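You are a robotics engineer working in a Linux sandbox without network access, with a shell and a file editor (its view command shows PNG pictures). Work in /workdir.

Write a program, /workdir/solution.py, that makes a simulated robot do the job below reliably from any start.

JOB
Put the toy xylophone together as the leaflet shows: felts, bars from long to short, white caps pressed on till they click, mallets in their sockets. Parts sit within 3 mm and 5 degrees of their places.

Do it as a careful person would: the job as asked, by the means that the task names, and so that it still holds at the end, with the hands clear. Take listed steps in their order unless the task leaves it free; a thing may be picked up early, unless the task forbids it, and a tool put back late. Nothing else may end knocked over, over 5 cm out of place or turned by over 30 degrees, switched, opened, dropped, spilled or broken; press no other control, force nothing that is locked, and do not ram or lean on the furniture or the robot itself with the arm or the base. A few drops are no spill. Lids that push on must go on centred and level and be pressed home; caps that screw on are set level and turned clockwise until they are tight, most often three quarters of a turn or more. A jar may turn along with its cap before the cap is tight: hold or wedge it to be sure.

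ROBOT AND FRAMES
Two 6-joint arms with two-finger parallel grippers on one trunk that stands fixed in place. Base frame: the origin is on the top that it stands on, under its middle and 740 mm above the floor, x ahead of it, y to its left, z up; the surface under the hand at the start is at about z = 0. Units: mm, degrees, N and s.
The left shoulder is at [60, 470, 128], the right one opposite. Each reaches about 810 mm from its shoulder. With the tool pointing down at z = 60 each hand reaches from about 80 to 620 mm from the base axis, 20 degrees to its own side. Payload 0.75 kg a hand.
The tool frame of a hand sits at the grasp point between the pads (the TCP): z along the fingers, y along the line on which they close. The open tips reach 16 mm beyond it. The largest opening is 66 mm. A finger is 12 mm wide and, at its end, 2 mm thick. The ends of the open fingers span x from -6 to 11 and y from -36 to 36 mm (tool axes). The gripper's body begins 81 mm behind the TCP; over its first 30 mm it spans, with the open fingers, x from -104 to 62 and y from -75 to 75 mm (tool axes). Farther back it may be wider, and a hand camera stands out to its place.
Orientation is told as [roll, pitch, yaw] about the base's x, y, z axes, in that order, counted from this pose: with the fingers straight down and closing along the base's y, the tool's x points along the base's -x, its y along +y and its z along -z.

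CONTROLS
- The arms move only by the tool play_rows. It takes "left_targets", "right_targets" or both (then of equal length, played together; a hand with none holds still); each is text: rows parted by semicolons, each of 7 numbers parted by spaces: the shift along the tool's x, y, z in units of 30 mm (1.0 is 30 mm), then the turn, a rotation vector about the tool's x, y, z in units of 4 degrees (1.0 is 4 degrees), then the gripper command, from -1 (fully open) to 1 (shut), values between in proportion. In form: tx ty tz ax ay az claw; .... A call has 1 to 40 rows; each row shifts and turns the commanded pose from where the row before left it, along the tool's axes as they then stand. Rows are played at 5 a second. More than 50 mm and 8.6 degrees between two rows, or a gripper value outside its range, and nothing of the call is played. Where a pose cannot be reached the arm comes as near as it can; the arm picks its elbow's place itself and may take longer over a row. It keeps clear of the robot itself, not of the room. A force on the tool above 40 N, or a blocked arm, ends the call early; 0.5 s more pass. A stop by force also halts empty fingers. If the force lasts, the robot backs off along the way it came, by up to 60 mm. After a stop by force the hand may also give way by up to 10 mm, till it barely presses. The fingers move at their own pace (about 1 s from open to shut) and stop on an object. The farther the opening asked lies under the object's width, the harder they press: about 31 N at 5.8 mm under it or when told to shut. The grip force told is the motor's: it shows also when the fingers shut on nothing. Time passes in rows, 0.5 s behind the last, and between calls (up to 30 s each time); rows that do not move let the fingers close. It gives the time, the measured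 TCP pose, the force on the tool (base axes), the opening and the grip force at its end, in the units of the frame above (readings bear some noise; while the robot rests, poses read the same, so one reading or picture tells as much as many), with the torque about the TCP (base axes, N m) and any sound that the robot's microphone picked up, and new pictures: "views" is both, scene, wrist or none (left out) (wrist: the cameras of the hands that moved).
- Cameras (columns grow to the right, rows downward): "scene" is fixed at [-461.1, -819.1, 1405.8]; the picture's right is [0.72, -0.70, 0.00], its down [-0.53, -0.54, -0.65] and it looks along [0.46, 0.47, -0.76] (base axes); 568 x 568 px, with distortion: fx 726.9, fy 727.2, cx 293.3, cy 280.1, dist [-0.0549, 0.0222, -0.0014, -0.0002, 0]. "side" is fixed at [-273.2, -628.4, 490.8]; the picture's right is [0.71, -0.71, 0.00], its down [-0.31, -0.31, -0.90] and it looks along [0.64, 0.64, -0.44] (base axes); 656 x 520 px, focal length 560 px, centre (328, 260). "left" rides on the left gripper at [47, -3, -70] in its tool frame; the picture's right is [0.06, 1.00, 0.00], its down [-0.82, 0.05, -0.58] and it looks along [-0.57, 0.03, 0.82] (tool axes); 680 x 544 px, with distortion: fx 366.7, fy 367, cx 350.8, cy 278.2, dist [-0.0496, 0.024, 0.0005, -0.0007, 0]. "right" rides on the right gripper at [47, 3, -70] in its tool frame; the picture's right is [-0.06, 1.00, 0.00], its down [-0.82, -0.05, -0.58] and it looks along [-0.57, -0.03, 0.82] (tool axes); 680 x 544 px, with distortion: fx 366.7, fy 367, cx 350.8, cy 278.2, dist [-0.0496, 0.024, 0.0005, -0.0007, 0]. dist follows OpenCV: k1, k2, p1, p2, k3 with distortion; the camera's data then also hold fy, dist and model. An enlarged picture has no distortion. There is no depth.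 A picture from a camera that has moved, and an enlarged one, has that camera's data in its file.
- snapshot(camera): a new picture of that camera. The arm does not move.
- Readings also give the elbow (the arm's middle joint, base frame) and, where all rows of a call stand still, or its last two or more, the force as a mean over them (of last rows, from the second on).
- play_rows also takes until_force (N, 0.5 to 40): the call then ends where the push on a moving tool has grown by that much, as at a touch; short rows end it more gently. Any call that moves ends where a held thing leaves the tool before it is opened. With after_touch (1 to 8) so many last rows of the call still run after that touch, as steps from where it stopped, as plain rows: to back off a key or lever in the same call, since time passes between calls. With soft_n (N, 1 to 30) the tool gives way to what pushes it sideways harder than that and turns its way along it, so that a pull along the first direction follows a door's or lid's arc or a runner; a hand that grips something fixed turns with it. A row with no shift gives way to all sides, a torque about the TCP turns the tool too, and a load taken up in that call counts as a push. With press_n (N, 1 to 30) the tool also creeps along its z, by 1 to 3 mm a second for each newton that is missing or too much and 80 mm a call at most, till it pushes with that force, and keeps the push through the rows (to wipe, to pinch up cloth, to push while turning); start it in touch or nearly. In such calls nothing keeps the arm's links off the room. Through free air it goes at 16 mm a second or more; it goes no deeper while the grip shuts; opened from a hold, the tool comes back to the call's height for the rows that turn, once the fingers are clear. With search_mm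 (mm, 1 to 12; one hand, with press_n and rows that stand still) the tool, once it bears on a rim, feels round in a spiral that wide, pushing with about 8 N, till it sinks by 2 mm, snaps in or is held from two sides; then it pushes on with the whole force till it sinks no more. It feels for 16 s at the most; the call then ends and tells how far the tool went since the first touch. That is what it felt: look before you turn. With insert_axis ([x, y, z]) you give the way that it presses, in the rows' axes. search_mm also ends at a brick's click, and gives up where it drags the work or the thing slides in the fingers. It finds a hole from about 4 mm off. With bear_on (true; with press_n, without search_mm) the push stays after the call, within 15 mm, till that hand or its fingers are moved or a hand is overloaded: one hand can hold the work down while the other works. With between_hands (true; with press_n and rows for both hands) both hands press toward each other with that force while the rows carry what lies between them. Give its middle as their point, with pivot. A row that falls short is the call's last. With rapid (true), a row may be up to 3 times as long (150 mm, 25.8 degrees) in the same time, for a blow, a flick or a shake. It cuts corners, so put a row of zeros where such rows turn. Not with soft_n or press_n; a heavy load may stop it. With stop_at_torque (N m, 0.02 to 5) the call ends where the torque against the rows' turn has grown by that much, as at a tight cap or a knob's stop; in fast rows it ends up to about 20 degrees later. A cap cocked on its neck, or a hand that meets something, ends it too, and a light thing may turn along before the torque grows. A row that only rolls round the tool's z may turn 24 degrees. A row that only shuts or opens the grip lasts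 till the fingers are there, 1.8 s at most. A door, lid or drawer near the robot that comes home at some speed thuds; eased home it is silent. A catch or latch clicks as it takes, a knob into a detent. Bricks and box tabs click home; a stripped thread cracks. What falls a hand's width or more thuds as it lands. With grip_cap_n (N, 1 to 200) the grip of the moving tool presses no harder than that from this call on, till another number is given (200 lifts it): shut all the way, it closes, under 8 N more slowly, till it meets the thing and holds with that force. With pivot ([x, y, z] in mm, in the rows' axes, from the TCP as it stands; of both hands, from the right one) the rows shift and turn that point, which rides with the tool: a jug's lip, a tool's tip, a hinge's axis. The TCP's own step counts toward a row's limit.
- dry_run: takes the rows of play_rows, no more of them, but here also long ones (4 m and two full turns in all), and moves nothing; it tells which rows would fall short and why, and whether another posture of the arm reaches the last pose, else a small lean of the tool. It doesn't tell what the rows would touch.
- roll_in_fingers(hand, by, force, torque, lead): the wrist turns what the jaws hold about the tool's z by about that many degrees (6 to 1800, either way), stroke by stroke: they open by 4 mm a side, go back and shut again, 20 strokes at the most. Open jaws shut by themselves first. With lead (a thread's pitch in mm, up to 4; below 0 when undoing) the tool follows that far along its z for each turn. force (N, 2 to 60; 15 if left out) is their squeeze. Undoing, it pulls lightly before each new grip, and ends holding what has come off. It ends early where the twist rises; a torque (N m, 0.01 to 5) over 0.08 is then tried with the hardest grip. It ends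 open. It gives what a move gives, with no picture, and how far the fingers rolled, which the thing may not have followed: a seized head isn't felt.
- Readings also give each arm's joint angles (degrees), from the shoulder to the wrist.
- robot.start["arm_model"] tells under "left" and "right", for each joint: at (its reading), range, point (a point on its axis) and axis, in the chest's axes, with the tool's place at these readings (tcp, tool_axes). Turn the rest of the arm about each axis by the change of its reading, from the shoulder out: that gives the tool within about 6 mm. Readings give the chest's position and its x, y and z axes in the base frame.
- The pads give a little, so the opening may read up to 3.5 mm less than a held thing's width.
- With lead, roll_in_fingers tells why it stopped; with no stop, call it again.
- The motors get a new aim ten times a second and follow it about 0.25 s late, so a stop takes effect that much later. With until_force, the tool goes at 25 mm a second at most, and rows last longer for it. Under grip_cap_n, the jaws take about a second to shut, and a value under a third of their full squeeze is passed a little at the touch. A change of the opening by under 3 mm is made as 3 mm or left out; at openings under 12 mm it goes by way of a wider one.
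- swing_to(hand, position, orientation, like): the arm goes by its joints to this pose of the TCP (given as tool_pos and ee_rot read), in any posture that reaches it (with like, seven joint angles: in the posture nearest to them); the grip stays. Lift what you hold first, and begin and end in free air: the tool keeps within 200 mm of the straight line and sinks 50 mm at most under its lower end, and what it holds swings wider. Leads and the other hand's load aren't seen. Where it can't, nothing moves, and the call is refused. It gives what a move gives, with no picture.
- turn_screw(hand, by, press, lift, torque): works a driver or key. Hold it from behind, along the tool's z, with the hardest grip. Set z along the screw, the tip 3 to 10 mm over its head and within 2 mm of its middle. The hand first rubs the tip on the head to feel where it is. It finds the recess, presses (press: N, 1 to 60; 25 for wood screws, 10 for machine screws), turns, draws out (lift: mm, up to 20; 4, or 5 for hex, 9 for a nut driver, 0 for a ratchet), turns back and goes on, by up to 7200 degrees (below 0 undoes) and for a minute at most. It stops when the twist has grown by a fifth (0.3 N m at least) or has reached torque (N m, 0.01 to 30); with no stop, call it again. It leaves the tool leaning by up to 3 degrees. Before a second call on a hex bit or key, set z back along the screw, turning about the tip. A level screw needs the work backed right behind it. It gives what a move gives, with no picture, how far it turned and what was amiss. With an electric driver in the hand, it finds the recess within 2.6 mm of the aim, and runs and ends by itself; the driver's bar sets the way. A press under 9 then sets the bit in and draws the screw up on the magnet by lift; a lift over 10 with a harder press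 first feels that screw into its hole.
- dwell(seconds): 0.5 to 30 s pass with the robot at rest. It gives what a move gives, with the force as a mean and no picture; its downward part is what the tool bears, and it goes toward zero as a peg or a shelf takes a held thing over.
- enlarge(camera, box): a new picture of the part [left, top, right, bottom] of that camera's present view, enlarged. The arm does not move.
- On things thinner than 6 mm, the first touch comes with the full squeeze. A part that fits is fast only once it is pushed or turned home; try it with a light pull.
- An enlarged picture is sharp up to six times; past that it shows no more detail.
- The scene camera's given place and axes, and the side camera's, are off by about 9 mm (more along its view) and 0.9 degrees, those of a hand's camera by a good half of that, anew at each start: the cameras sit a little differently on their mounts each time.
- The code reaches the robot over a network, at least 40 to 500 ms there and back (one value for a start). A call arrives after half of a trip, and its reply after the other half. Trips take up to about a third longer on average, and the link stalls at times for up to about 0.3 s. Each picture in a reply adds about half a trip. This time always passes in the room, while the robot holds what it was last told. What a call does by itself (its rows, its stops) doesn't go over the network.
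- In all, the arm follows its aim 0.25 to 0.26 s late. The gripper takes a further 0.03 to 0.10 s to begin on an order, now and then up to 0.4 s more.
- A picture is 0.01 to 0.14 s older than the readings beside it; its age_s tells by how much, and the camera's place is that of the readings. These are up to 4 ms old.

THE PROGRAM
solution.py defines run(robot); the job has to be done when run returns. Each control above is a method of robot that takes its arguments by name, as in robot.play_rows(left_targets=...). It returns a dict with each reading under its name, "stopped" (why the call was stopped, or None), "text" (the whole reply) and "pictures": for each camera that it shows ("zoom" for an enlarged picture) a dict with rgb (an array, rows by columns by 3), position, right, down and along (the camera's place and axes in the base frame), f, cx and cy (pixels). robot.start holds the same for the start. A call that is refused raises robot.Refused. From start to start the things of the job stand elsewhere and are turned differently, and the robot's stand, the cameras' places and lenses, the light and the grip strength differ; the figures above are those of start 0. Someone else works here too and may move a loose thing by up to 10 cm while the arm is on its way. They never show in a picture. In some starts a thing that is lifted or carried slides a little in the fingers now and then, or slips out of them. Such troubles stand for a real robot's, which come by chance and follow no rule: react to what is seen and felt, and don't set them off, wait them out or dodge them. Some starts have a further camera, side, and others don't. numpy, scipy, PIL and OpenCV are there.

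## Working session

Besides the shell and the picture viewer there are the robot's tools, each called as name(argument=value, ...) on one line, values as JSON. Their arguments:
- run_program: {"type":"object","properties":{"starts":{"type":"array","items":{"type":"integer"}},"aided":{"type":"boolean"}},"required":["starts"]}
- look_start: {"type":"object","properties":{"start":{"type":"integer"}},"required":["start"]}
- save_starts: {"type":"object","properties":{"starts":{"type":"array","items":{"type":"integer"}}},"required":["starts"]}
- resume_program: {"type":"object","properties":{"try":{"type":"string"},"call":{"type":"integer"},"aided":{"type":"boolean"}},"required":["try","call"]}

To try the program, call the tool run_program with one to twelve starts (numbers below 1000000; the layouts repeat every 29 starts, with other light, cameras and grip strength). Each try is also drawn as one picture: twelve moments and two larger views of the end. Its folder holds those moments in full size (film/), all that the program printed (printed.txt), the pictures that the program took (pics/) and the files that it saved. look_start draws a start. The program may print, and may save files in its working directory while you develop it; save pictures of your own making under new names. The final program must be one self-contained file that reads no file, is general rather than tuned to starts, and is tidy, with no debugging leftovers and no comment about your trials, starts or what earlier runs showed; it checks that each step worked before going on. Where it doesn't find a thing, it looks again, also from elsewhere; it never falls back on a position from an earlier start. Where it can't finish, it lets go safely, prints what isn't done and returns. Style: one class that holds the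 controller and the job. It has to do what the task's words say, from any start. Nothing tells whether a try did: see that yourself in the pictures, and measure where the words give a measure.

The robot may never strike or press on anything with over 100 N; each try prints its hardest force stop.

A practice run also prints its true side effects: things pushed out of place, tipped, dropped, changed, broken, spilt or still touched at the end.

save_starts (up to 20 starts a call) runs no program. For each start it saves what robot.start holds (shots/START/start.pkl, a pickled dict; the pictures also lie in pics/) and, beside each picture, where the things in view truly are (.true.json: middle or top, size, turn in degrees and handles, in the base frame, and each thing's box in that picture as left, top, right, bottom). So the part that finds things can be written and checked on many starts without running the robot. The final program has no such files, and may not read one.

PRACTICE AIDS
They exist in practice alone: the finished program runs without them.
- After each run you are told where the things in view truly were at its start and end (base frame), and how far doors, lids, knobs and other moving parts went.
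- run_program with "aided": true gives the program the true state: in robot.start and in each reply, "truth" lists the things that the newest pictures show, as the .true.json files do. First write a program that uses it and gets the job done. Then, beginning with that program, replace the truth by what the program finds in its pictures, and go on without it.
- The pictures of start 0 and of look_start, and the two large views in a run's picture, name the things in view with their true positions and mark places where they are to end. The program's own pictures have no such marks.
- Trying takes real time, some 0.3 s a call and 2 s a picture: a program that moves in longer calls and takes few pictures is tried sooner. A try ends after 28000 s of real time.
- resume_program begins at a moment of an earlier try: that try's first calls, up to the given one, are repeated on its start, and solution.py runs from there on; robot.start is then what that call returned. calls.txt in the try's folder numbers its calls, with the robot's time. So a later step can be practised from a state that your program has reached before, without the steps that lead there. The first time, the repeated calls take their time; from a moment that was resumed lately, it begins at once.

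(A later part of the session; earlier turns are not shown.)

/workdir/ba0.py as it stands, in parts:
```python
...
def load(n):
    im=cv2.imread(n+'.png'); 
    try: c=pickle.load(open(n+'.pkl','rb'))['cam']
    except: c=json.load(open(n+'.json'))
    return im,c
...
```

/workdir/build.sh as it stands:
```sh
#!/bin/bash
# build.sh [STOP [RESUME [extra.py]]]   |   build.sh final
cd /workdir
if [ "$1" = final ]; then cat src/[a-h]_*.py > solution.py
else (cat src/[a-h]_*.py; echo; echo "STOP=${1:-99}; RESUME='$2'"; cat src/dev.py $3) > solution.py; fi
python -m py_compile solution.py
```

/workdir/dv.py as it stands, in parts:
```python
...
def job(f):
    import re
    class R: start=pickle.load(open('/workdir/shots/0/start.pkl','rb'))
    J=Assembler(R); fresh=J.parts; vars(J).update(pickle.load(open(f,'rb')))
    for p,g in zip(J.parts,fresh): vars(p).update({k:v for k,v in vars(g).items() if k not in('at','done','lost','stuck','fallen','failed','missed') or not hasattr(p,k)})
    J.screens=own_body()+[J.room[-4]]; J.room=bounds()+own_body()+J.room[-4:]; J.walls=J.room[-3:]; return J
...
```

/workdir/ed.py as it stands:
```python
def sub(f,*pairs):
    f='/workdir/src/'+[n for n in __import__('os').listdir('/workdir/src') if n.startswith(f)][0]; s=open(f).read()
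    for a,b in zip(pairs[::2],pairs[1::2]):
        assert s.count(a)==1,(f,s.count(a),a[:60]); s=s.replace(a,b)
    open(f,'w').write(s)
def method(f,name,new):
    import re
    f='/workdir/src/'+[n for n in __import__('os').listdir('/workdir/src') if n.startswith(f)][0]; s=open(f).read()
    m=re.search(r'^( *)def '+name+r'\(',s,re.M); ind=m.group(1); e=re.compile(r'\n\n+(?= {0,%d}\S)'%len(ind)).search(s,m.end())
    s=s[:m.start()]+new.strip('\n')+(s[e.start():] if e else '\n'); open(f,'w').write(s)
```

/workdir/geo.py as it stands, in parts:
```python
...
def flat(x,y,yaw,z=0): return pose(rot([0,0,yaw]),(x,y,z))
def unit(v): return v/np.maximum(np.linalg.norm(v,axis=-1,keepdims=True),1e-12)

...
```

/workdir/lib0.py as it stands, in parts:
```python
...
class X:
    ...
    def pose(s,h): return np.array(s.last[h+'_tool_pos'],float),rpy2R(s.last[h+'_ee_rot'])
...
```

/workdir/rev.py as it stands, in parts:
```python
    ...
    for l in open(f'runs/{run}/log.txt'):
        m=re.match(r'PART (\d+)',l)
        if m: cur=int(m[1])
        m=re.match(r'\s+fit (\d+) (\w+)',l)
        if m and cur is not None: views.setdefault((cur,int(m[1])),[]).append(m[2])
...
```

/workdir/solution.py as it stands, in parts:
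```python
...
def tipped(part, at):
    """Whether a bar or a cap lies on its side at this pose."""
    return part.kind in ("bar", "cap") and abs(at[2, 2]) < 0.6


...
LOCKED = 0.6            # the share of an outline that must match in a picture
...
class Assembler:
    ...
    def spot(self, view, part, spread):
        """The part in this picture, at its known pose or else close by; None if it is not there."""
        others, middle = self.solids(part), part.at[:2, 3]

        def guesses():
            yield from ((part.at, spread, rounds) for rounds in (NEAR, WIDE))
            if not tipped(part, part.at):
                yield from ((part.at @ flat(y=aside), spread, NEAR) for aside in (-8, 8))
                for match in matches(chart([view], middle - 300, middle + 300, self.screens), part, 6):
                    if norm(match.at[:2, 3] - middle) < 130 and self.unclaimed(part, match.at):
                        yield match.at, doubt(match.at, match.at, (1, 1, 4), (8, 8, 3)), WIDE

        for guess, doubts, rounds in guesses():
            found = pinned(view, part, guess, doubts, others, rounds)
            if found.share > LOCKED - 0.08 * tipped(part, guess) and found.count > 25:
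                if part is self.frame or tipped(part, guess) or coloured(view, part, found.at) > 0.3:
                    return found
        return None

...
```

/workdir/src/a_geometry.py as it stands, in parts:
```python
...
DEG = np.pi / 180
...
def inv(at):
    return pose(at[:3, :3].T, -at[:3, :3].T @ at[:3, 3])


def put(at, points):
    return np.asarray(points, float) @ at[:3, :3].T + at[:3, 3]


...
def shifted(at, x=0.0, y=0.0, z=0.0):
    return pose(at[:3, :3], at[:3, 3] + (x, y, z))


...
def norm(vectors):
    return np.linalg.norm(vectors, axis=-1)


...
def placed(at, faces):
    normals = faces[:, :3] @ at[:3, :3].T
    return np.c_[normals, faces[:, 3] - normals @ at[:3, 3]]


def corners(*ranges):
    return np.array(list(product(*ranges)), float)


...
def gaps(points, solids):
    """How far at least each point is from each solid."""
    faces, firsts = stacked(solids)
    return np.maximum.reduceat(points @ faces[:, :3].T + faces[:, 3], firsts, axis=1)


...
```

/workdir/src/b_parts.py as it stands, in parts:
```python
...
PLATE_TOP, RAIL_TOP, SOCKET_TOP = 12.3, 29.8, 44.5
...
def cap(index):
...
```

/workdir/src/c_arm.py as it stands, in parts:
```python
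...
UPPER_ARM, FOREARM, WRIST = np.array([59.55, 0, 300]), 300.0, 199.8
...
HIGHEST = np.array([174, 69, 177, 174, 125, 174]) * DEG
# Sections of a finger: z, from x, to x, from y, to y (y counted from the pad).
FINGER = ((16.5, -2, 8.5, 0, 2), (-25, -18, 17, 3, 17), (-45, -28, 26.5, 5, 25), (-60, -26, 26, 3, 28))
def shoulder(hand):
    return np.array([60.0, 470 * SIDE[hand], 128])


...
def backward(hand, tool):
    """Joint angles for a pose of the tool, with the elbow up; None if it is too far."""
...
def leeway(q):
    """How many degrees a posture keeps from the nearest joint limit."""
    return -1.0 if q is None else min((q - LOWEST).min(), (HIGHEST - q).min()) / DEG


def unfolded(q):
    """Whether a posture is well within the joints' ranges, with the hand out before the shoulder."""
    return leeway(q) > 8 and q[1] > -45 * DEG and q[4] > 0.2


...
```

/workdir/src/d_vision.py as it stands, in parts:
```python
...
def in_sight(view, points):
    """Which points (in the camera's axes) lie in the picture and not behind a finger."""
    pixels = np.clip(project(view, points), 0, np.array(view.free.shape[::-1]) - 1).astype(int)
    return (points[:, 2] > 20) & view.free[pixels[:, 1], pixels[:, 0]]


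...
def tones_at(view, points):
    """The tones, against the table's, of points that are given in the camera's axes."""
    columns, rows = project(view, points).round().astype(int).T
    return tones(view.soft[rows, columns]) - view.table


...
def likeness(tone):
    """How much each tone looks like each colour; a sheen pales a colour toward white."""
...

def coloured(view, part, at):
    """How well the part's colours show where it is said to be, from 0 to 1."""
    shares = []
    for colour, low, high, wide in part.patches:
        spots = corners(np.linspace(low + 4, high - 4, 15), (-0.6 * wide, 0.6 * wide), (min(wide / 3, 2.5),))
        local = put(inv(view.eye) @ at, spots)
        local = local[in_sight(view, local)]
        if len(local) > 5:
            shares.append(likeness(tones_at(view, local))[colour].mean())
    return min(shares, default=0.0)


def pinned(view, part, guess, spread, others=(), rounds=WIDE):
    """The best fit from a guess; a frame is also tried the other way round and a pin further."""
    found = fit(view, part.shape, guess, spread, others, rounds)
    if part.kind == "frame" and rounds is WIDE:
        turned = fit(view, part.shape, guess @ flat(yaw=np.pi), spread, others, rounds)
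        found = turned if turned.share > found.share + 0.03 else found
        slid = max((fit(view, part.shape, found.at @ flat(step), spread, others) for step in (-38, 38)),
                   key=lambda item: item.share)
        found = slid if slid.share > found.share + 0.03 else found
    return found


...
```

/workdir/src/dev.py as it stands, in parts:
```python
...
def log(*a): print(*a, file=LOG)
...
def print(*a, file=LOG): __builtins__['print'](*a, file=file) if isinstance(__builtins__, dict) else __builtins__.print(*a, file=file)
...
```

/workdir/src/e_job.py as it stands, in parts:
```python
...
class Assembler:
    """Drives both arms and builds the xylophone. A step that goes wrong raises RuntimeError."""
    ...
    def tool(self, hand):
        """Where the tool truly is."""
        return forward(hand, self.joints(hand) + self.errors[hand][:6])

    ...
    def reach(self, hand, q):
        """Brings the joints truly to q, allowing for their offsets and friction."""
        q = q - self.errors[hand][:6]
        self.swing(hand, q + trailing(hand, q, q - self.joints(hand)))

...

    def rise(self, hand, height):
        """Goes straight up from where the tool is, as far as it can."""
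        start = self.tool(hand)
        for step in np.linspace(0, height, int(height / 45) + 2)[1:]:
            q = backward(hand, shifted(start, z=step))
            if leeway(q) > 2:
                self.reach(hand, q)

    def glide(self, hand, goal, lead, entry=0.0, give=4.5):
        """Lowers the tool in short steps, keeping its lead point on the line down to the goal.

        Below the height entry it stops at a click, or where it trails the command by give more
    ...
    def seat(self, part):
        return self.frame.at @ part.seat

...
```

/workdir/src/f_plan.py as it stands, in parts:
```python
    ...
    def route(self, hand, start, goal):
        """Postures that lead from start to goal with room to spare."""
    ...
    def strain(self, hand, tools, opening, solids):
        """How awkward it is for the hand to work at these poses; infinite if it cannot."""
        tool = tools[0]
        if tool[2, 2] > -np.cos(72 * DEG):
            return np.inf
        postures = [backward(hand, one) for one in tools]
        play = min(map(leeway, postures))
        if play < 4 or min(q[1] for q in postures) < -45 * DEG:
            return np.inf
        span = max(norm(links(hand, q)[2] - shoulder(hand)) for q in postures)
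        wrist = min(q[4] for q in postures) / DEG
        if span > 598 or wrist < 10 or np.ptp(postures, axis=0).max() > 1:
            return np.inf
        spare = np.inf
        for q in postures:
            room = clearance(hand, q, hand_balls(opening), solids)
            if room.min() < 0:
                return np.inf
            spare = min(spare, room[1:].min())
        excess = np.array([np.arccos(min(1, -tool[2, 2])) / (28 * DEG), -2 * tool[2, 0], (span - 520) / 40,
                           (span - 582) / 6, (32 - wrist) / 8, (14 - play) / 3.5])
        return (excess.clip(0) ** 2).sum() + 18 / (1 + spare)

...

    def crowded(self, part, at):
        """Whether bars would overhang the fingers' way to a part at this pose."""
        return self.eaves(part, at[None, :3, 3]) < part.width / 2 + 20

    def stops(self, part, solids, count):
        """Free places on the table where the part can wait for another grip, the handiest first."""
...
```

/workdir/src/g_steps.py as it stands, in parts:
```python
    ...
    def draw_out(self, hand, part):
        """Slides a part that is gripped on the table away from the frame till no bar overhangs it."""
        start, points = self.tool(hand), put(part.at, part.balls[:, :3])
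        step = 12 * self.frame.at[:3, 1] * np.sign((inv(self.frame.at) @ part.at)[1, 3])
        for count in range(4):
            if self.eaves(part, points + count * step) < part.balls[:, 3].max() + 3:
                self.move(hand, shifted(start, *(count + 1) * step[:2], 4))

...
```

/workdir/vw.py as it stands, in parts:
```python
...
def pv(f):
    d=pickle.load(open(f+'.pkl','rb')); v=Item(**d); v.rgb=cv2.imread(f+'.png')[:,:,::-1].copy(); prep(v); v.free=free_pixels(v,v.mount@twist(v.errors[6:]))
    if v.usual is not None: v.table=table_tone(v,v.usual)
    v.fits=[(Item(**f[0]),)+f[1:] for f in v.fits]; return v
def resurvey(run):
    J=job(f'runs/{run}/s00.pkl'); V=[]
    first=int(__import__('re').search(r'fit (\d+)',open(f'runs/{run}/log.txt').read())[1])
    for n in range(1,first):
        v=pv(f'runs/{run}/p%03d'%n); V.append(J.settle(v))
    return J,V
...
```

```bash
cd /workdir && python - <<'E'
from ed import *
method('f_', 'eaves', '''
    def eaves(self, parts, points):
        """How far these points are from lying under the seat of any bar among the parts."""
        bars = [part for part in parts if part.kind == "bar"]
        solids = [placed(self.seat(part), faces) for part in bars for faces in part.shape.solids]
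        return gaps(points * (1, 1, 0) + (0, 0, RAIL_TOP + 10), solids).min() if solids else np.inf
''')
method('f_', 'crowded', '''
    def crowded(self, part, at):
        """Whether bars that go on before a part would overhang the fingers' way to it at this pose."""
        return self.eaves(takewhile(lambda one: one is not part, self.parts), at[None, :3, 3]) < part.width / 2 + 20
''')
sub('f_', "if span > 598 or", "if span > LONGEST or")
sub('g_', '''        for count in range(4):
            if self.eaves(part, points + count * step) <''', '''        seated = [other for other in self.parts if other.done]
        for count in range(4):
            if self.eaves(seated, points + count * step) <''')
sub('c_', '''# Sections of a finger''', '''LONGEST = 598.0         # from shoulder to wrist; a straighter arm cannot tell forces
# Sections of a finger''',
'''with the hand out before the shoulder."""
    return leeway(q) > 8 and q[1] > -45 * DEG and q[4] > 0.2''', '''with the elbow bent and the hand out in front."""
    return leeway(q) > 8 and q[1] > -45 * DEG and q[2] > 28 * DEG and q[4] > 0.2''')
method('e_', 'rise', '''
    def rise(self, hand, height):
        """Goes up from where the tool is, drawing in where the arm would get too straight."""
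        start = self.tool(hand)
        wrist = put(start, (0, 0, -WRIST)) - shoulder(hand)
        for step in np.linspace(0, height, int(height / 45) + 2)[1:]:
            excess = max(0, norm(wrist + (0, 0, step)) - max(LONGEST, norm(wrist)))
            q = backward(hand, shifted(start, *-excess * unit(wrist[:2]), step))
            if leeway(q) > 2:
                self.reach(hand, q)
''')
method('d_', 'coloured', '''
def coloured(view, part, at):
    """How well the part's colours show where it is said to be, in full light or in a shadow, from 0 to 1."""
    def tones_on(*ranges):
        local = put(inv(view.eye) @ at, corners(*ranges))
        local = local[in_sight(view, local)]
        return tones_at(view, local) if len(local) else np.zeros((0, 3))

    shares = []
    for colour, low, high, wide in part.patches:
        own = tones_on(np.linspace(low + 4, high - 4, 15), (-0.6 * wide, 0.6 * wide), (min(wide / 3, 2.5),))
        beside = tones_on(np.linspace(low, high, 15), (-wide - 12, wide + 12), (-part.height,))
        beside = beside[(norm(beside[:, 1:]) < 0.13) & (beside[:, 0] > -1)]
        shades = [0] + ([np.median(beside, 0)] if len(beside) > 20 else [])
        if len(own) > 5:
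            shares.append(max(likeness(own - shade)[colour].mean() for shade in shades))
    return min(shares, default=0.0)
''')
E
cat > rev3.py <<'E'
import sys,re
from vw import *
src=open('src_048/d_vision.py').read(); exec(src[src.index('def coloured'):src.index('def pinned')].replace('def coloured','def old'))
rng=np.random.default_rng(0); pos={}; neg={}
for run in sys.argv[1:]:
    cur=None; views={}
    for l in open(f'runs/{run}/log.txt'):
        m=re.match(r'PART (\d+)',l)
        if m: cur=int(m[1])
        m=re.match(r'\s+fit (\d+) (\w+)',l)
        if m and cur is not None: views.setdefault((cur,int(m[1])),[]).append(m[2])
    J=job(f'runs/{run}/s00.pkl')
    for (i,n),kinds in views.items():
        if 'frame' in kinds: continue
        v=pv(f'runs/{run}/p%03d'%n); p=J.parts[i]; f=max(v.fits,key=lambda f:f[3])
        if v.opening<p.width+5 or f[3]<.65: continue
        pos.setdefault(p.kind,[]).append((old(v,p,f[1]),coloured(v,p,f[1])))
        for _ in range(20):
            d=rng.uniform(40,100)*unit(rng.normal(size=2)); at=shifted(f[1]@flat(yaw=rng.uniform(.5,2.6)),*d)
            neg.setdefault(p.kind,[]).append((old(v,p,at),coloured(v,p,at)))
for k in pos: print(k,len(pos[k]),'true',np.percentile(pos[k],[0,1,5,50],axis=0).T.tolist().__repr__()[:0],np.percentile(pos[k],[0,1,5,50],axis=0).T.ravel(),'false>0.3 (%)',100*(np.array(neg[k])>.3).mean(0))
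E
python rev3.py 034_start75 034_start77 034_start80 034_start81 034_start83 036_start105 036_start85 036_start86 036_start92 036_start95 036_start98 037_start103 037_start87 037_start88 037_start90 037_start99 038_start107 038_start120 038_start122 038_start123 038_start125 038_start126 039_start130 039_start131 039_start133 039_start135 039_start137 &
cat > rev4.py <<'E'
import sys,re
from vw import *
new=unfolded; old=lambda q: leeway(q)>8 and q[1]>-45*DEG and q[4]>.2
R=[]
for run in sys.argv[1:]:
    cur=None; views={}
    for l in open(f'runs/{run}/log.txt'):
        m=re.match(r'PART (\d+)',l)
        if m: cur=int(m[1])
        m=re.match(r'\s+fit (\d+) (\w+)',l)
        if m and cur is not None: views[int(m[1])]=cur
    last={}
    for n,i in views.items():
        d=pickle.load(open(f'runs/{run}/p%03d.pkl'%n,'rb')); h=d['hand']; q=d['q']+d['errors'][:6]
        if h in last and norm(q-last[h])>.6:
            try: J=job(f'runs/{run}/s%02d.pkl'%i)
            except FileNotFoundError: continue
            row=[]
            for u in (old,new):
                Assembler.route.__globals__['unfolded']=u
                try: w=J.route(h,last[h],q); row+=[len(w),min(x[2] for x in w)/DEG]
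                except RuntimeError: row+=[0,99]
            R.append(row)
        last={h:q}
R=np.array(R); print('routes',len(R),'fail',(R[:,0]==0).sum(),(R[:,2]==0).sum(),'len',R[:,0].mean(),R[:,2].mean(),'straight',(R[:,1]<25).sum(),(R[:,3]<25).sum())
E
timeout 550 python rev4.py 034_start75 034_start77 034_start80 034_start81 034_start83 036_start105 036_start85 036_start86 036_start92 036_start95 036_start98 037_start103 037_start87 037_start88 037_start90 037_start99 038_start107 038_start120 038_start122 038_start123 038_start125 038_start126 039_start130 039_start131 039_start133 039_start135 039_start137; wait
```

```text
cap 453 true  [0.33 0.81 0.96 0.99 0.33 0.86 0.97 0.99] false>0.3 (%) [1.56 1.58]
felt 109 true  [0.55 0.58 0.62 0.77 0.55 0.58 0.62 0.77] false>0.3 (%) [1.19 1.19]
bar 555 true  [0.53 0.75 0.92 0.99 0.61 0.76 0.93 0.99] false>0.3 (%) [14.32 14.32]
mallet 114 true  [0.36 0.39 0.57 0.74 0.36 0.39 0.57 0.74] false>0.3 (%) [1.49 1.49]
routes 949 fail 0 0 len 1.5869336143308745 1.5869336143308745 straight 0 0
```

```bash
cd /workdir && diff -r src_048 src | grep -c '^[<>]' && cat > rev5.py <<'E'
import sys,re
from vw import *
for n in (146,156):
    v=pv('runs/054_start130/p%03d'%n); f=max(v.fits,key=lambda f:f[3]); print('shadowed cap',n,'%.2f'%coloured(v,cap(0),f[1]))
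for run in sys.argv[1:]:
    cur=None; views={}
    for l in open(f'runs/{run}/log.txt'):
        m=re.match(r'PART (\d+)',l)
        if m: cur=int(m[1])
        m=re.match(r'\s+fit (\d+) (\w+)',l)
        if m and cur is not None: views.setdefault((cur,int(m[1])),[]).append(m[2])
    J=job(f'runs/{run}/s00.pkl')
    for (i,n),kinds in views.items():
        if 'frame' in kinds or i<10: continue
        v=pv(f'runs/{run}/p%03d'%n); p=J.parts[i]; f=max(v.fits,key=lambda f:f[3])
        if v.opening<p.width+5 or f[3]<.6: continue
        c=coloured(v,p,f[1])
        if c<.55:
            out=[]
            for colour,low,high,wide in p.patches:
                L=put(inv(v.eye)@f[1],corners(np.linspace(low+4,high-4,15),(-.6*wide,.6*wide),(min(wide/3,2.5),))); L=L[in_sight(v,L)]
                if len(L): t=tones_at(v,L); out+=[colour,len(L),np.median(t,0),'%.2f'%likeness(t)[colour].mean()]
            print(run,n,p.name,'share %.2f col %.2f'%(f[3],c),*out)
E
python rev5.py 034_start75 034_start77 034_start80 034_start81 034_start83 036_start105 036_start85 036_start86 036_start92 036_start95 036_start98 037_start103 037_start87 037_start88 037_start90 037_start99 038_start107 038_start120 038_start122 038_start123 038_start125 038_start126 039_start130 039_start131 039_start133 039_start135 039_start137
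```

```text
132
shadowed cap 146 0.99
shadowed cap 156 0.99
034_start80 124 mallet 1 share 0.84 col 0.55 wood 24 [0.24 0.02 0.14] 0.55
036_start95 120 mallet 1 share 0.85 col 0.36 wood 22 [ 0.23 -0.02  0.06] 0.36
036_start95 127 mallet 2 share 0.85 col 0.38 wood 22 [ 0.21 -0.03  0.06] 0.38
038_start122 127 mallet 1 share 0.69 col 0.49 wood 24 [0.2  0.03 0.1 ] 0.49
039_start130 87 cap 2 share 0.86 col 0.33 white 30 [ 0.27 -0.14 -0.1 ] 0.33
039_start137 116 mallet 1 share 0.86 col 0.45 wood 22 [ 0.2  -0.01  0.09] 0.45
```

```bash
cd /workdir && python - <<'E'
from vw import *
v=pv('runs/039_start130/p087'); f=max(v.fits,key=lambda f:f[3])
L=put(inv(v.eye)@f[1],corners(np.linspace(-7,7,15),(-19,19),(-7,))); t=tones_at(v,L[in_sight(v,L)]); print(len(t),np.percentile(t,[10,50,90],axis=0))
from ed import *
sub('d_', "(norm(beside[:, 1:]) < 0.13) & (beside[:, 0] > -1)", "(norm(beside[:, 1:]) < 0.18) & (beside[:, 0] > -1.2)")
sub('e_', '''                if part is self.frame or tipped(part, guess) or coloured(view, part, found.at) > 0.3:
''', '''                needed = 0.1 if part.kind != "bar" and found.share > LOCKED + 0.18 else 0.3
                if part is self.frame or tipped(part, guess) or coloured(view, part, found.at) > needed:
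''')
E
python rev5.py 039_start130; python rev3.py 034_start75 034_start80 036_start95 037_start103 037_start87 038_start122 038_start125 039_start130 039_start133 039_start137
./build.sh final; awk 'length>118' solution.py | wc -l; python -m pyflakes solution.py 2>&1 | head; rm -rf src_055; cp -r src src_055; cp solution.py solution_055.py; diff solution_050.py solution.py | grep '^>' | cut -c3- | head -130
```

```text
9 [[-0.6   0.03  0.12]
 [-0.56  0.05  0.14]
 [-0.52  0.06  0.2 ]]
shadowed cap 146 1.00
shadowed cap 156 0.99
039_start130 87 cap 2 share 0.86 col 0.33 white 30 [ 0.27 -0.14 -0.1 ] 0.33
cap 174 true  [0.33 0.81 0.98 0.99 0.33 0.96 0.98 0.99] false>0.3 (%) [1.58 1.58]
felt 40 true  [0.61 0.63 0.67 0.78 0.61 0.63 0.67 0.78] false>0.3 (%) [1.75 1.75]
bar 202 true  [0.53 0.69 0.9  0.99 0.61 0.8  0.9  0.99] false>0.3 (%) [14.33 14.33]
mallet 44 true  [0.36 0.37 0.46 0.74 0.36 0.37 0.46 0.77] false>0.3 (%) [1.82 1.82]
0
python3.13: No module named pyflakes
                at=None, level=9.0, lost=True, stuck=False, fallen=False, done=False, failed=[], missed=[], **more)
LONGEST = 598.0         # from shoulder to wrist; a straighter arm cannot tell forces
    """Whether a posture is well within the joints' ranges, with the elbow bent and the hand out in front."""
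    return leeway(q) > 8 and q[1] > -45 * DEG and q[2] > 28 * DEG and q[4] > 0.2
    """How well the part's colours show where it is said to be, in full light or in a shadow, from 0 to 1."""
    def tones_on(*ranges):
        local = put(inv(view.eye) @ at, corners(*ranges))
        local = local[in_sight(view, local)]
        return tones_at(view, local) if len(local) else np.zeros((0, 3))

        own = tones_on(np.linspace(low + 4, high - 4, 15), (-0.6 * wide, 0.6 * wide), (min(wide / 3, 2.5),))
        beside = tones_on(np.linspace(low, high, 15), (-wide - 12, wide + 12), (-part.height,))
        beside = beside[(norm(beside[:, 1:]) < 0.18) & (beside[:, 0] > -1.2)]
        shades = [0] + ([np.median(beside, 0)] if len(beside) > 20 else [])
        if len(own) > 5:
            shares.append(max(likeness(own - shade)[colour].mean() for shade in shades))
        """Goes up from where the tool is, drawing in where the arm would get too straight."""
        wrist = put(start, (0, 0, -WRIST)) - shoulder(hand)
            excess = max(0, norm(wrist + (0, 0, step)) - max(LONGEST, norm(wrist)))
            q = backward(hand, shifted(start, *-excess * unit(wrist[:2]), step))
    def built(self, weight, without=()):
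        """The frame with all that sits on it, but for the named parts; the weight is that of the parts' edges."""
        seated = [part for part in self.parts if part.done and part.name not in without]
        names = [part.name for part in without]
        things = [part for part in self.parts if not part.lost and not part.done] + [self.built(0, names)]
        return [placed(item.at, faces) for item in things if item.at is not None and item.name not in names
                needed = 0.1 if part.kind != "bar" and found.share > LOCKED + 0.18 else 0.3
                if part is self.frame or tipped(part, guess) or coloured(view, part, found.at) > needed:
        if span > LONGEST or wrist < 10 or np.ptp(postures, axis=0).max() > 1:
    def eaves(self, parts, points):
        """How far these points are from lying under the seat of any bar among the parts."""
        bars = [part for part in parts if part.kind == "bar"]
        solids = [placed(self.seat(part), faces) for part in bars for faces in part.shape.solids]
        return gaps(points * (1, 1, 0) + (0, 0, RAIL_TOP + 10), solids).min() if solids else np.inf

        return self.eaves(takewhile(lambda one: one is not part, self.parts), at[None, :3, 3]) < part.width / 2 + 20
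    def review(self, view, seen, held):
        """Makes sure that the bars in this view that no cap holds yet are still on their pins."""
        shares = []
        for part, keeper in zip(*([one for one in self.parts if one.kind == kind] for kind in ("bar", "cap"))):
            if part.done and not keeper.done:
                at, others = seen @ part.seat, self.solids(part) + held
                if len(outline_points(view, part.shape, at, others)[0]) > 90:
                    shares.append((fit(view, part.shape, at, doubt(at, at, 0.5, 1), others, WIDE[2:]).share, part))
        share, part = min(shares, key=lambda one: one[0], default=(1, None))
        if share < LOCKED - 0.05:
            part.at, part.done, part.lost, part.fallen = self.seat(part), False, True, True
            raise RuntimeError(f"the {part.name} is no longer seen on its pins")

        if part.at[2, 3] < part.height + 3:
            self.draw_out(hand, part)
    def draw_out(self, hand, part):
        """Slides a part that is gripped on the table away from the frame till no bar overhangs it."""
        start, points = self.tool(hand), put(part.at, part.balls[:, :3])
        step = 12 * self.frame.at[:3, 1] * np.sign((inv(self.frame.at) @ part.at)[1, 3])
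        seated = [other for other in self.parts if other.done]
        for count in range(4):
            if self.eaves(seated, points + count * step) < part.balls[:, 3].max() + 3:
                self.move(hand, shifted(start, *(count + 1) * step[:2], 4))

            held = self.see_held(view)
            seen = self.see_frame(view, held)
            self.review(view, seen, held)
    def pluck(self, part):
        """Takes out a bar that is tipped against something; it turns to the pads, and goes on the table so."""
        solids, level = self.room + self.solids(part), flat(*part.at[:3, 3], heading(part.at))
        ways = [(*self.access(hand, part, level, grasp(along, 2, lean), solids, False), hand)
                for hand, along, lean in product(HANDS, (0, -18, 18), (0, 20, -20, 40, -40))]
        _, tool, hand = min(ways, key=lambda way: way[0])
        if tool is None:
            part.lost = True
            raise RuntimeError("it is tipped, and the fingers have no room at it")
        self.engage(hand)
        self.travel(hand, shifted(tool, z=HOVER + 10))
        self.grip(hand, part.width + 8)
        part.lost = True
        self.glide(hand, tool, TIP, 8, 3)
        self.grip(hand, 0)
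        if self.opening(hand) < 5:
            raise RuntimeError("the fingers did not close on it")
        roll, lift = (pose(rot(x=90 * DEG)), 7) if self.opening(hand) < 16 else (flat(), 0)
        self.held = Item(hand=hand, part=part, at=inv(tool) @ level @ roll)
        self.rise(hand, 70)
        self.put_down(shifted(stop, z=lift) @ roll for stop in self.stops(part, solids, 600))
        part.lost = True

        if part.kind == "bar" and tipped(part, part.at) and part.at[2, 3] < 20:
        if part.kind == "bar" and abs(part.at[2, 1]) > 0.5:
            self.pluck(part)
            return False
    def persist(self, step, due):
        """Repeats a step on a part, recovering from mishaps, till it is done; tells whether it is.

        A bar that has come off its pins in the meantime goes back on first.
        """
            part = next((one for one in self.parts if one.fallen and not one.done), due)
                if step(part) and part is due:
```

```bash
cd /workdir && python - <<'E'
from ed import *
sub('d_', "if len(beside) > 20 else", "if len(beside) > 5 else")
E
python rev5.py 039_start130; python rev3.py 034_start75 034_start80 036_start95 037_start103 037_start87 038_start122 038_start125 039_start130 039_start133 039_start137
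./build.sh final; rm -rf src_055; cp -r src src_055; cp solution.py solution_055.py; grep -c -E "pickle|open\(|log\(|STOP" solution.py; grep -n -E "pickle|open\(|STOP" solution.py
```

```text
shadowed cap 146 1.00
shadowed cap 156 0.99
cap 174 true  [0.33 0.81 0.98 0.99 0.95 0.97 0.99 0.99] false>0.3 (%) [1.58 1.67]
felt 40 true  [0.61 0.63 0.67 0.78 0.66 0.66 0.68 0.79] false>0.3 (%) [1.75 1.75]
bar 202 true  [0.53 0.69 0.9  0.99 0.61 0.8  0.91 0.99] false>0.3 (%) [14.33 14.6 ]
mallet 44 true  [0.36 0.37 0.46 0.74 0.55 0.56 0.64 0.82] false>0.3 (%) [1.82 2.27]
1
```

run_program(starts=[162,163,164,165,166,167])

```text
start 162: the program ran to its end; ended at 1334 s after 1197 calls; force stops 0; side effects: none; picture: runs/055_start162/film.png
truly, at the start (base frame, mm): xylophone frame middle [330.0, 38.0, 28.0], turned -90.0 degrees; felt strip middle [455.0, 19.0, 13.0], turned -91.0 degrees; felt strip middle [503.0, 18.0, 13.0], turned -91.0 degrees; red xylophone bar middle [163.0, -256.0, 5.0], turned 169.0 degrees; orange xylophone bar middle [351.0, 259.0, 5.0], turned 7.0 degrees; yellow xylophone bar middle [425.0, -282.0, 5.0], turned -70.0 degrees; green xylophone bar middle [278.0, 464.0, 5.0], turned -122.0 degrees; teal xylophone bar middle [27.0, 152.0, 5.0], turned -47.0 degrees; blue xylophone bar middle [179.0, -23.0, 5.0], turned -9.0 degrees; purple xylophone bar middle [170.0, 270.0, 5.0], turned -82.0 degrees; pink xylophone bar middle [306.0, -239.0, 5.0], turned -118.0 degrees; wooden mallet middle [511.0, -270.0, 15.0], turned -168.0 degrees; wooden mallet middle [555.0, -261.0, 15.0], turned 12.0 degrees; pin cap middle [440.0, 201.0, 7.0], turned 83.0 degrees; pin cap middle [416.0, 454.0, 7.0], turned -88.0 degrees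; pin cap middle [416.0, 352.0, 7.0], turned -132.0 degrees
truly, at the end (base frame, mm): xylophone frame middle [330.0, 38.0, 28.0], turned -90.0 degrees; felt strip middle [289.0, 51.0, 33.0], turned -87.0 degrees; felt strip middle [371.0, 52.0, 33.0], turned -93.0 degrees; red xylophone bar middle [330.0, 184.0, 40.0], turned 0.0 degrees; orange xylophone bar middle [330.0, 147.0, 40.0], turned 0.0 degrees; yellow xylophone bar middle [329.0, 109.0, 40.0], turned 180.0 degrees; green xylophone bar middle [329.0, 71.0, 40.0], turned 0.0 degrees; teal xylophone bar middle [329.0, 33.0, 40.0], turned -1.0 degrees; blue xylophone bar middle [329.0, -5.0, 40.0], turned 180.0 degrees; purple xylophone bar middle [329.0, -43.0, 40.0], turned 180.0 degrees; pink xylophone bar middle [330.0, -82.0, 40.0], turned -180.0 degrees; wooden mallet middle [305.0, -121.0, 89.0], turned 80.0 degrees; wooden mallet middle [354.0, -122.0, 89.0], turned 119.0 degrees; pin cap middle [295.0, -43.0, 53.0], turned 99.0 degrees; pin cap middle [282.0, 185.0, 53.0], turned 0.0 degrees; pin cap middle [288.0, 71.0, 53.0], turned 7.0 degrees
yellow bar: stopped: stopped (right hand): the held thing left the tool; the commanded pose is now the measured one
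The xylophone is put together.

start 163: the program ran to its end; ended at 1320 s after 1096 calls; force stops 0; side effects: none; picture: runs/055_start163/film.png
truly, at the start (base frame, mm): xylophone frame middle [355.0, 61.0, 28.0], turned -91.0 degrees; felt strip middle [463.0, 36.0, 13.0], turned -90.0 degrees; felt strip middle [511.0, 36.0, 13.0], turned -90.0 degrees; red xylophone bar middle [285.0, -285.0, 5.0], turned -99.0 degrees; orange xylophone bar middle [99.0, 117.0, 5.0], turned 119.0 degrees; yellow xylophone bar middle [178.0, -85.0, 5.0], turned 89.0 degrees; green xylophone bar middle [218.0, 349.0, 5.0], turned -52.0 degrees; teal xylophone bar middle [417.0, 350.0, 5.0], turned -177.0 degrees; blue xylophone bar middle [93.0, -242.0, 5.0], turned 70.0 degrees; purple xylophone bar middle [636.0, 333.0, 5.0], turned 71.0 degrees; pink xylophone bar middle [353.0, -212.0, 5.0], turned -80.0 degrees; wooden mallet middle [430.0, -281.0, 15.0], turned 165.0 degrees; wooden mallet middle [473.0, -292.0, 15.0], turned -15.0 degrees; pin cap middle [396.0, 400.0, 7.0], turned 106.0 degrees; pin cap middle [357.0, 283.0, 7.0], turned -106.0 degrees; pin cap middle [300.0, 312.0, 7.0], turned 87.0 degrees
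truly, at the end (base frame, mm): xylophone frame middle [355.0, 61.0, 28.0], turned -91.0 degrees; felt strip middle [316.0, 75.0, 33.0], turned -88.0 degrees; felt strip middle [396.0, 74.0, 33.0], turned -94.0 degrees; red xylophone bar middle [356.0, 208.0, 40.0], turned 0.0 degrees; orange xylophone bar middle [357.0, 170.0, 40.0], turned 179.0 degrees; yellow xylophone bar middle [357.0, 132.0, 40.0], turned -1.0 degrees; green xylophone bar middle [355.0, 94.0, 40.0], turned 179.0 degrees; teal xylophone bar middle [356.0, 56.0, 40.0], turned -1.0 degrees; blue xylophone bar middle [354.0, 18.0, 40.0], turned 179.0 degrees; purple xylophone bar middle [354.0, -20.0, 40.0], turned 179.0 degrees; pink xylophone bar middle [354.0, -59.0, 40.0], turned 179.0 degrees; wooden mallet middle [329.0, -98.0, 89.0], turned 83.0 degrees; wooden mallet middle [377.0, -99.0, 89.0], turned 113.0 degrees; pin cap middle [312.0, 132.0, 53.0], turned 138.0 degrees; pin cap middle [317.0, 18.0, 53.0], turned -48.0 degrees; pin cap middle [315.0, 56.0, 53.0], turned 55.0 degrees
orange bar: it is not where it was
The xylophone is put together.

start 164: the program ran to its end; ended at 1167 s after 1175 calls; force stops 0; side effects: none; picture: runs/055_start164/film.png
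truly, at the start (base frame, mm): xylophone frame middle [263.0, 36.0, 28.0], turned -87.0 degrees; felt strip middle [375.0, 49.0, 13.0], turned -94.0 degrees; felt strip middle [423.0, 46.0, 13.0], turned -94.0 degrees; red xylophone bar middle [244.0, -293.0, 5.0], turned -96.0 degrees; orange xylophone bar middle [78.0, 225.0, 5.0], turned -101.0 degrees; yellow xylophone bar middle [361.0, -269.0, 5.0], turned -83.0 degrees; green xylophone bar middle [544.0, 301.0, 5.0], turned -92.0 degrees; teal xylophone bar middle [373.0, 307.0, 5.0], turned -65.0 degrees; blue xylophone bar middle [80.0, -115.0, 5.0], turned 82.0 degrees; purple xylophone bar middle [286.0, 512.0, 5.0], turned 17.0 degrees; pink xylophone bar middle [303.0, -242.0, 5.0], turned -97.0 degrees; wooden mallet middle [418.0, -241.0, 15.0], turned 180.0 degrees; wooden mallet middle [462.0, -241.0, 15.0], turned 0.0 degrees; pin cap middle [195.0, 362.0, 7.0], turned 160.0 degrees; pin cap middle [439.0, 272.0, 7.0], turned 157.0 degrees; pin cap middle [231.0, 266.0, 7.0], turned -173.0 degrees
truly, at the end (base frame, mm): xylophone frame middle [262.0, 35.0, 28.0], turned -87.0 degrees; felt strip middle [222.0, 47.0, 33.0], turned 96.0 degrees; felt strip middle [303.0, 51.0, 33.0], turned -91.0 degrees; red xylophone bar middle [256.0, 181.0, 40.0], turned 3.0 degrees; orange xylophone bar middle [257.0, 144.0, 40.0], turned 3.0 degrees; yellow xylophone bar middle [260.0, 106.0, 40.0], turned 3.0 degrees; green xylophone bar middle [261.0, 68.0, 40.0], turned -177.0 degrees; teal xylophone bar middle [264.0, 29.0, 40.0], turned -177.0 degrees; blue xylophone bar middle [265.0, -8.0, 40.0], turned 2.0 degrees; purple xylophone bar middle [266.0, -47.0, 40.0], turned 3.0 degrees; pink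 xylophone bar middle [268.0, -85.0, 40.0], turned 2.0 degrees; wooden mallet middle [246.0, -125.0, 89.0], turned 101.0 degrees; wooden mallet middle [294.0, -123.0, 89.0], turned 117.0 degrees; pin cap middle [219.0, 66.0, 53.0], turned -135.0 degrees; pin cap middle [231.0, -48.0, 53.0], turned 132.0 degrees; pin cap middle [235.0, -86.0, 53.0], turned -125.0 degrees
mallet 1: it is not seen in its place
The xylophone is put together.

start 165: the program ran to its end; ended at 3264 s after 2600 calls; force stops 3, the hardest at 61 N; side effects: none; picture: runs/055_start165/film.png
truly, at the start (base frame, mm): xylophone frame middle [259.0, 24.0, 28.0], turned -90.0 degrees; felt strip middle [370.0, 58.0, 13.0], turned -88.0 degrees; felt strip middle [418.0, 59.0, 13.0], turned -88.0 degrees; red xylophone bar middle [305.0, -284.0, 5.0], turned -80.0 degrees; orange xylophone bar middle [312.0, 410.0, 5.0], turned 86.0 degrees; yellow xylophone bar middle [363.0, -310.0, 5.0], turned -89.0 degrees; green xylophone bar middle [106.0, 198.0, 5.0], turned -88.0 degrees; teal xylophone bar middle [372.0, 236.0, 5.0], turned 178.0 degrees; blue xylophone bar middle [198.0, -368.0, 5.0], turned 131.0 degrees; purple xylophone bar middle [251.0, 331.0, 5.0], turned -84.0 degrees; pink xylophone bar middle [48.0, -193.0, 5.0], turned 125.0 degrees; wooden mallet middle [418.0, -333.0, 15.0], turned 177.0 degrees; wooden mallet middle [462.0, -335.0, 15.0], turned -3.0 degrees; pin cap middle [466.0, 176.0, 7.0], turned -84.0 degrees; pin cap middle [202.0, 393.0, 7.0], turned -121.0 degrees; pin cap middle [446.0, 420.0, 7.0], turned -20.0 degrees
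truly, at the end (base frame, mm): xylophone frame middle [266.0, 23.0, 28.0], turned -64.0 degrees; felt strip middle [225.0, 18.0, 33.0], turned -61.0 degrees; felt strip middle [297.0, 52.0, 33.0], turned -67.0 degrees; red xylophone bar middle [202.0, 155.0, 40.0], turned -154.0 degrees; orange xylophone bar middle [220.0, 121.0, 40.0], turned -154.0 degrees; yellow xylophone bar middle [236.0, 87.0, 40.0], turned 26.0 degrees; green xylophone bar middle [253.0, 52.0, 40.0], turned -155.0 degrees; teal xylophone bar middle [268.0, 19.0, 40.0], turned 25.0 degrees; blue xylophone bar middle [284.0, -15.0, 40.0], turned 25.0 degrees; purple xylophone bar middle [300.0, -49.0, 40.0], turned -154.0 degrees; pink xylophone bar middle [316.0, -84.0, 40.0], turned -154.0 degrees; wooden mallet middle [316.0, -130.0, 89.0], turned 104.0 degrees; wooden mallet middle [107.0, -114.0, 8.0], turned 132.0 degrees; pin cap middle [269.0, -65.0, 53.0], turned -147.0 degrees; pin cap middle [177.0, 101.0, 53.0], turned -20.0 degrees; pin cap middle [159.0, 135.0, 53.0], turned -101.0 degrees
mallet 1: it is not seen in its place
mallet 1: it is not where it was
mallet 1: neither hand can bring it to its place
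mallet 1: the mallet 1 is nowhere to be seen
mallet 1: it does not go on
mallet 1: stopped: stopped (right hand): the force on the tool passed its limit at 53 N (the readings are from after the stop); the commanded pose is now the measured one
mallet 1: it does not go on
mallet 1: it does not go on
mallet 1: it does not go on
mallet 1: stopped: stopped (right hand): the force on the tool passed its limit at 61 N (the readings are from after the stop); the commanded pose is now the measured one
mallet 1: stopped: stopped (right hand): the force on the tool passed its limit at 40 N (the readings are from after the stop); the commanded pose is now the measured one
mallet 1: it is not seen in its place
Not done: mallet 1, mallet 2

start 166: the program ran to its end; ended at 1250 s after 1097 calls; force stops 0; side effects: none; picture: runs/055_start166/film.png
truly, at the start (base frame, mm): xylophone frame middle [294.0, 29.0, 28.0], turned -90.0 degrees; felt strip middle [430.0, 61.0, 13.0], turned -93.0 degrees; felt strip middle [478.0, 58.0, 13.0], turned -93.0 degrees; red xylophone bar middle [310.0, -251.0, 5.0], turned -89.0 degrees; orange xylophone bar middle [452.0, 519.0, 5.0], turned 10.0 degrees; yellow xylophone bar middle [87.0, 10.0, 5.0], turned -79.0 degrees; green xylophone bar middle [104.0, 275.0, 5.0], turned -93.0 degrees; teal xylophone bar middle [395.0, 325.0, 5.0], turned -127.0 degrees; blue xylophone bar middle [161.0, -256.0, 5.0], turned 105.0 degrees; purple xylophone bar middle [315.0, 377.0, 5.0], turned -89.0 degrees; pink xylophone bar middle [373.0, -265.0, 5.0], turned -92.0 degrees; wooden mallet middle [473.0, -242.0, 15.0], turned 148.0 degrees; wooden mallet middle [510.0, -266.0, 15.0], turned -32.0 degrees; pin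 cap middle [485.0, 285.0, 7.0], turned -10.0 degrees; pin cap middle [222.0, 228.0, 7.0], turned 139.0 degrees; pin cap middle [500.0, 359.0, 7.0], turned 159.0 degrees
truly, at the end (base frame, mm): xylophone frame middle [294.0, 28.0, 28.0], turned -90.0 degrees; felt strip middle [253.0, 41.0, 33.0], turned -87.0 degrees; felt strip middle [336.0, 42.0, 33.0], turned -94.0 degrees; red xylophone bar middle [295.0, 175.0, 40.0], turned 180.0 degrees; orange xylophone bar middle [295.0, 137.0, 40.0], turned 0.0 degrees; yellow xylophone bar middle [295.0, 98.0, 40.0], turned 0.0 degrees; green xylophone bar middle [294.0, 61.0, 40.0], turned 179.0 degrees; teal xylophone bar middle [293.0, 24.0, 40.0], turned 0.0 degrees; blue xylophone bar middle [293.0, -15.0, 40.0], turned 180.0 degrees; purple xylophone bar middle [293.0, -53.0, 40.0], turned 0.0 degrees; pink xylophone bar middle [293.0, -91.0, 40.0], turned 180.0 degrees; wooden mallet middle [269.0, -130.0, 89.0], turned 80.0 degrees; wooden mallet middle [317.0, -130.0, 89.0], turned 113.0 degrees; pin cap middle [253.0, 62.0, 53.0], turned -12.0 degrees; pin cap middle [258.0, -52.0, 53.0], turned 154.0 degrees; pin cap middle [249.0, 138.0, 53.0], turned -142.0 degrees
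The xylophone is put together.

start 167: the program ran to its end; ended at 1382 s after 1041 calls; force stops 0; side effects: none; picture: runs/055_start167/film.png
truly, at the start (base frame, mm): xylophone frame middle [355.0, 47.0, 28.0], turned -89.0 degrees; felt strip middle [459.0, 29.0, 13.0], turned -91.0 degrees; felt strip middle [507.0, 29.0, 13.0], turned -91.0 degrees; red xylophone bar middle [178.0, -198.0, 5.0], turned 77.0 degrees; orange xylophone bar middle [272.0, 453.0, 5.0], turned 105.0 degrees; yellow xylophone bar middle [163.0, -355.0, 5.0], turned 175.0 degrees; green xylophone bar middle [172.0, 46.0, 5.0], turned -51.0 degrees; teal xylophone bar middle [119.0, 213.0, 5.0], turned -68.0 degrees; blue xylophone bar middle [191.0, -68.0, 5.0], turned -6.0 degrees; purple xylophone bar middle [476.0, 507.0, 5.0], turned 16.0 degrees; pink xylophone bar middle [276.0, -224.0, 5.0], turned -61.0 degrees; wooden mallet middle [441.0, -290.0, 15.0], turned -176.0 degrees; wooden mallet middle [485.0, -287.0, 15.0], turned 4.0 degrees; pin cap middle [442.0, 303.0, 7.0], turned 152.0 degrees; pin cap middle [236.0, 206.0, 7.0], turned 101.0 degrees; pin cap middle [245.0, 239.0, 7.0], turned -11.0 degrees
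truly, at the end (base frame, mm): xylophone frame middle [354.0, 47.0, 28.0], turned -90.0 degrees; felt strip middle [313.0, 61.0, 33.0], turned -86.0 degrees; felt strip middle [395.0, 61.0, 33.0], turned -93.0 degrees; red xylophone bar middle [354.0, 194.0, 40.0], turned -180.0 degrees; orange xylophone bar middle [353.0, 157.0, 40.0], turned 1.0 degrees; yellow xylophone bar middle [354.0, 118.0, 40.0], turned 0.0 degrees; green xylophone bar middle [354.0, 81.0, 40.0], turned 0.0 degrees; teal xylophone bar middle [353.0, 43.0, 40.0], turned -179.0 degrees; blue xylophone bar middle [354.0, 4.0, 40.0], turned 0.0 degrees; purple xylophone bar middle [354.0, -34.0, 40.0], turned 1.0 degrees; pink xylophone bar middle [355.0, -73.0, 40.0], turned -180.0 degrees; wooden mallet middle [330.0, -112.0, 89.0], turned 65.0 degrees; wooden mallet middle [378.0, -112.0, 89.0], turned 114.0 degrees; pin cap middle [312.0, 80.0, 53.0], turned -163.0 degrees; pin cap middle [322.0, -72.0, 53.0], turned 58.0 degrees; pin cap middle [319.0, -34.0, 53.0], turned 34.0 degrees
The xylophone is put together.
```

```bash
cd /workdir && cat lastv.py; for s in 164 165; do python - $s <<'E'
import glob,json,sys
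F=sorted(glob.glob(f'/workdir/runs/055_start{sys.argv[1]}/pics/*.json')); print(len(F))
print(' '.join('%s:%s'%(f.split('/')[-1][:5],','.join('%d'%x for x in json.load(open(f))['position'])) for f in F[112:142]))
E
done
```

```text
import sys, glob, cv2, numpy as np, os
d='runs/'+sys.argv[1]; s=float(sys.argv[2]); cols=int(sys.argv[3])
fs=sorted(glob.glob(d+'/pics/*.png'), key=lambda f:int(os.path.basename(f).split('_')[0]))
rows=[]
for k in map(int,sys.argv[4:]):
    im=cv2.resize(cv2.imread(fs[k]),None,fx=s,fy=s,interpolation=cv2.INTER_AREA)
    cv2.putText(im,'%d '%k+os.path.basename(fs[k])[:-4],(4,14),0,.45,(0,255,255),1); rows.append(im)
while len(rows)%cols: rows.append(rows[0]*0)
cv2.imwrite('v/end.png',np.vstack([np.hstack(rows[i:i+cols]) for i in range(0,len(rows),cols)]))
138
731_l:482,405,187 734_l:481,404,123 748_l:247,128,176 769_l:244,129,210 772_l:562,375,185 775_l:607,386,135 791_l:216,92,183 815_l:216,93,217 818_l:189,348,188 822_l:168,361,127 836_l:205,46,186 858_l:205,49,220 861_l:257,266,189 864_l:258,266,124 878_l:204,-16,178 899_l:206,-14,213 902_l:137,303,184 905_l:137,303,120 921_l:260,-34,176 944_l:259,-33,212 948_l:443,283,197 951_l:449,258,134 965_l:229,-69,190 991_l:232,-66,227 995_l:236,266,196 998_l:231,244,133
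309
1390_:431,447,305 1394_:475,374,321 1398_:397,321,227 1402_:-2,273,227 1408_:219,494,276 1412_:231,208,271 141_l:360,128,188 1421_:433,-116,260 1425_:397,-579,196 1429_:329,-356,295 1432_:331,-126,293 1438_:330,-127,281 1440_:394,-82,263 1445_:460,-442,150 1448_:457,-392,96 144_l:364,130,124 1461_:245,-185,209 1468_:320,60,303 1472_:101,58,315 1475_:470,118,232 1479_:8,89,230 1487_:312,-151,206 1489_:321,-153,200 1502_:318,-149,200 1516_:307,-149,201 1527_:298,-153,200 1540_:292,-158,199 1553_:285,-160,197 1572_:134,-89,117 158_l:208,110,168
```

```bash
cd /workdir && for s in 164 165; do python - $s <<'E'
import glob,json,sys
F=sorted(glob.glob(f'/workdir/runs/055_start{sys.argv[1]}/pics/*.json'),key=lambda f:int(f.split('/')[-1].split('_')[0]))
print(' '.join('%d/%s:%s'%(i,f.split('/')[-1][:6],','.join('%d'%x for x in json.load(open(f))['position'])) for i,f in list(enumerate(F))[114:140]))
E
done
```

```text
114/965_le:229,-69,190 115/991_le:232,-66,227 116/995_le:236,266,196 117/998_le:231,244,133 118/1014_l:250,-100,190 119/1038_l:248,-97,223 120/1044_r:415,-346,149 121/1047_r:416,-301,96 122/1059_r:261,-170,209 123/1091_r:277,-223,176 124/1098_r:376,-174,304 125/1102_r:34,-188,239 126/1107_r:464,-189,231 127/1111_r:134,-195,277 128/1116_r:458,-347,149 129/1120_r:459,-300,96 130/1133_r:307,-167,209 131/1161_r:323,-220,178 132/1166_r:249,-120,273 133/1187_r:251,-121,273 134/1190_r:291,-124,277 135/1192_r:246,-167,275 136/1212_r:246,-167,276 137/1232_r:246,-168,275
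114/1005_r:217,-77,185 115/1027_r:217,-79,218 116/1031_r:409,-444,151 117/1034_r:411,-396,96 118/1047_r:246,-184,209 119/1077_r:258,-238,176 120/1084_r:362,-185,306 121/1089_r:21,-203,238 122/1095_r:450,-200,233 123/1099_r:118,-210,278 124/1106_l:89,-50,276 125/1110_l:236,115,252 126/1114_l:250,-21,311 127/1119_l:77,35,232 128/1127_r:271,-182,265 129/1131_r:-13,-225,296 130/1135_r:336,-207,237 131/1139_r:446,-276,268 132/1142_r:322,-299,246 133/1146_r:224,-27,321 134/1150_r:460,-439,161 135/1158_r:313,-65,184 136/1162_r:325,-383,307 137/1166_r:393,-240,317 138/1170_r:190,-332,191 139/1174_r:264,-533,274
```

```bash
cd /workdir && python lastv.py 055_start164 0.7 3 122 123 131 && cp v/end.png v/a.png && python lastv.py 055_start165 0.7 3 118 119 120 121 122 123 && python -c "
import cv2,numpy as np
cv2.imwrite('v/end.png',np.vstack([cv2.imread('v/a.png'),cv2.imread('v/end.png')]))"
```

```text
(no output)
```

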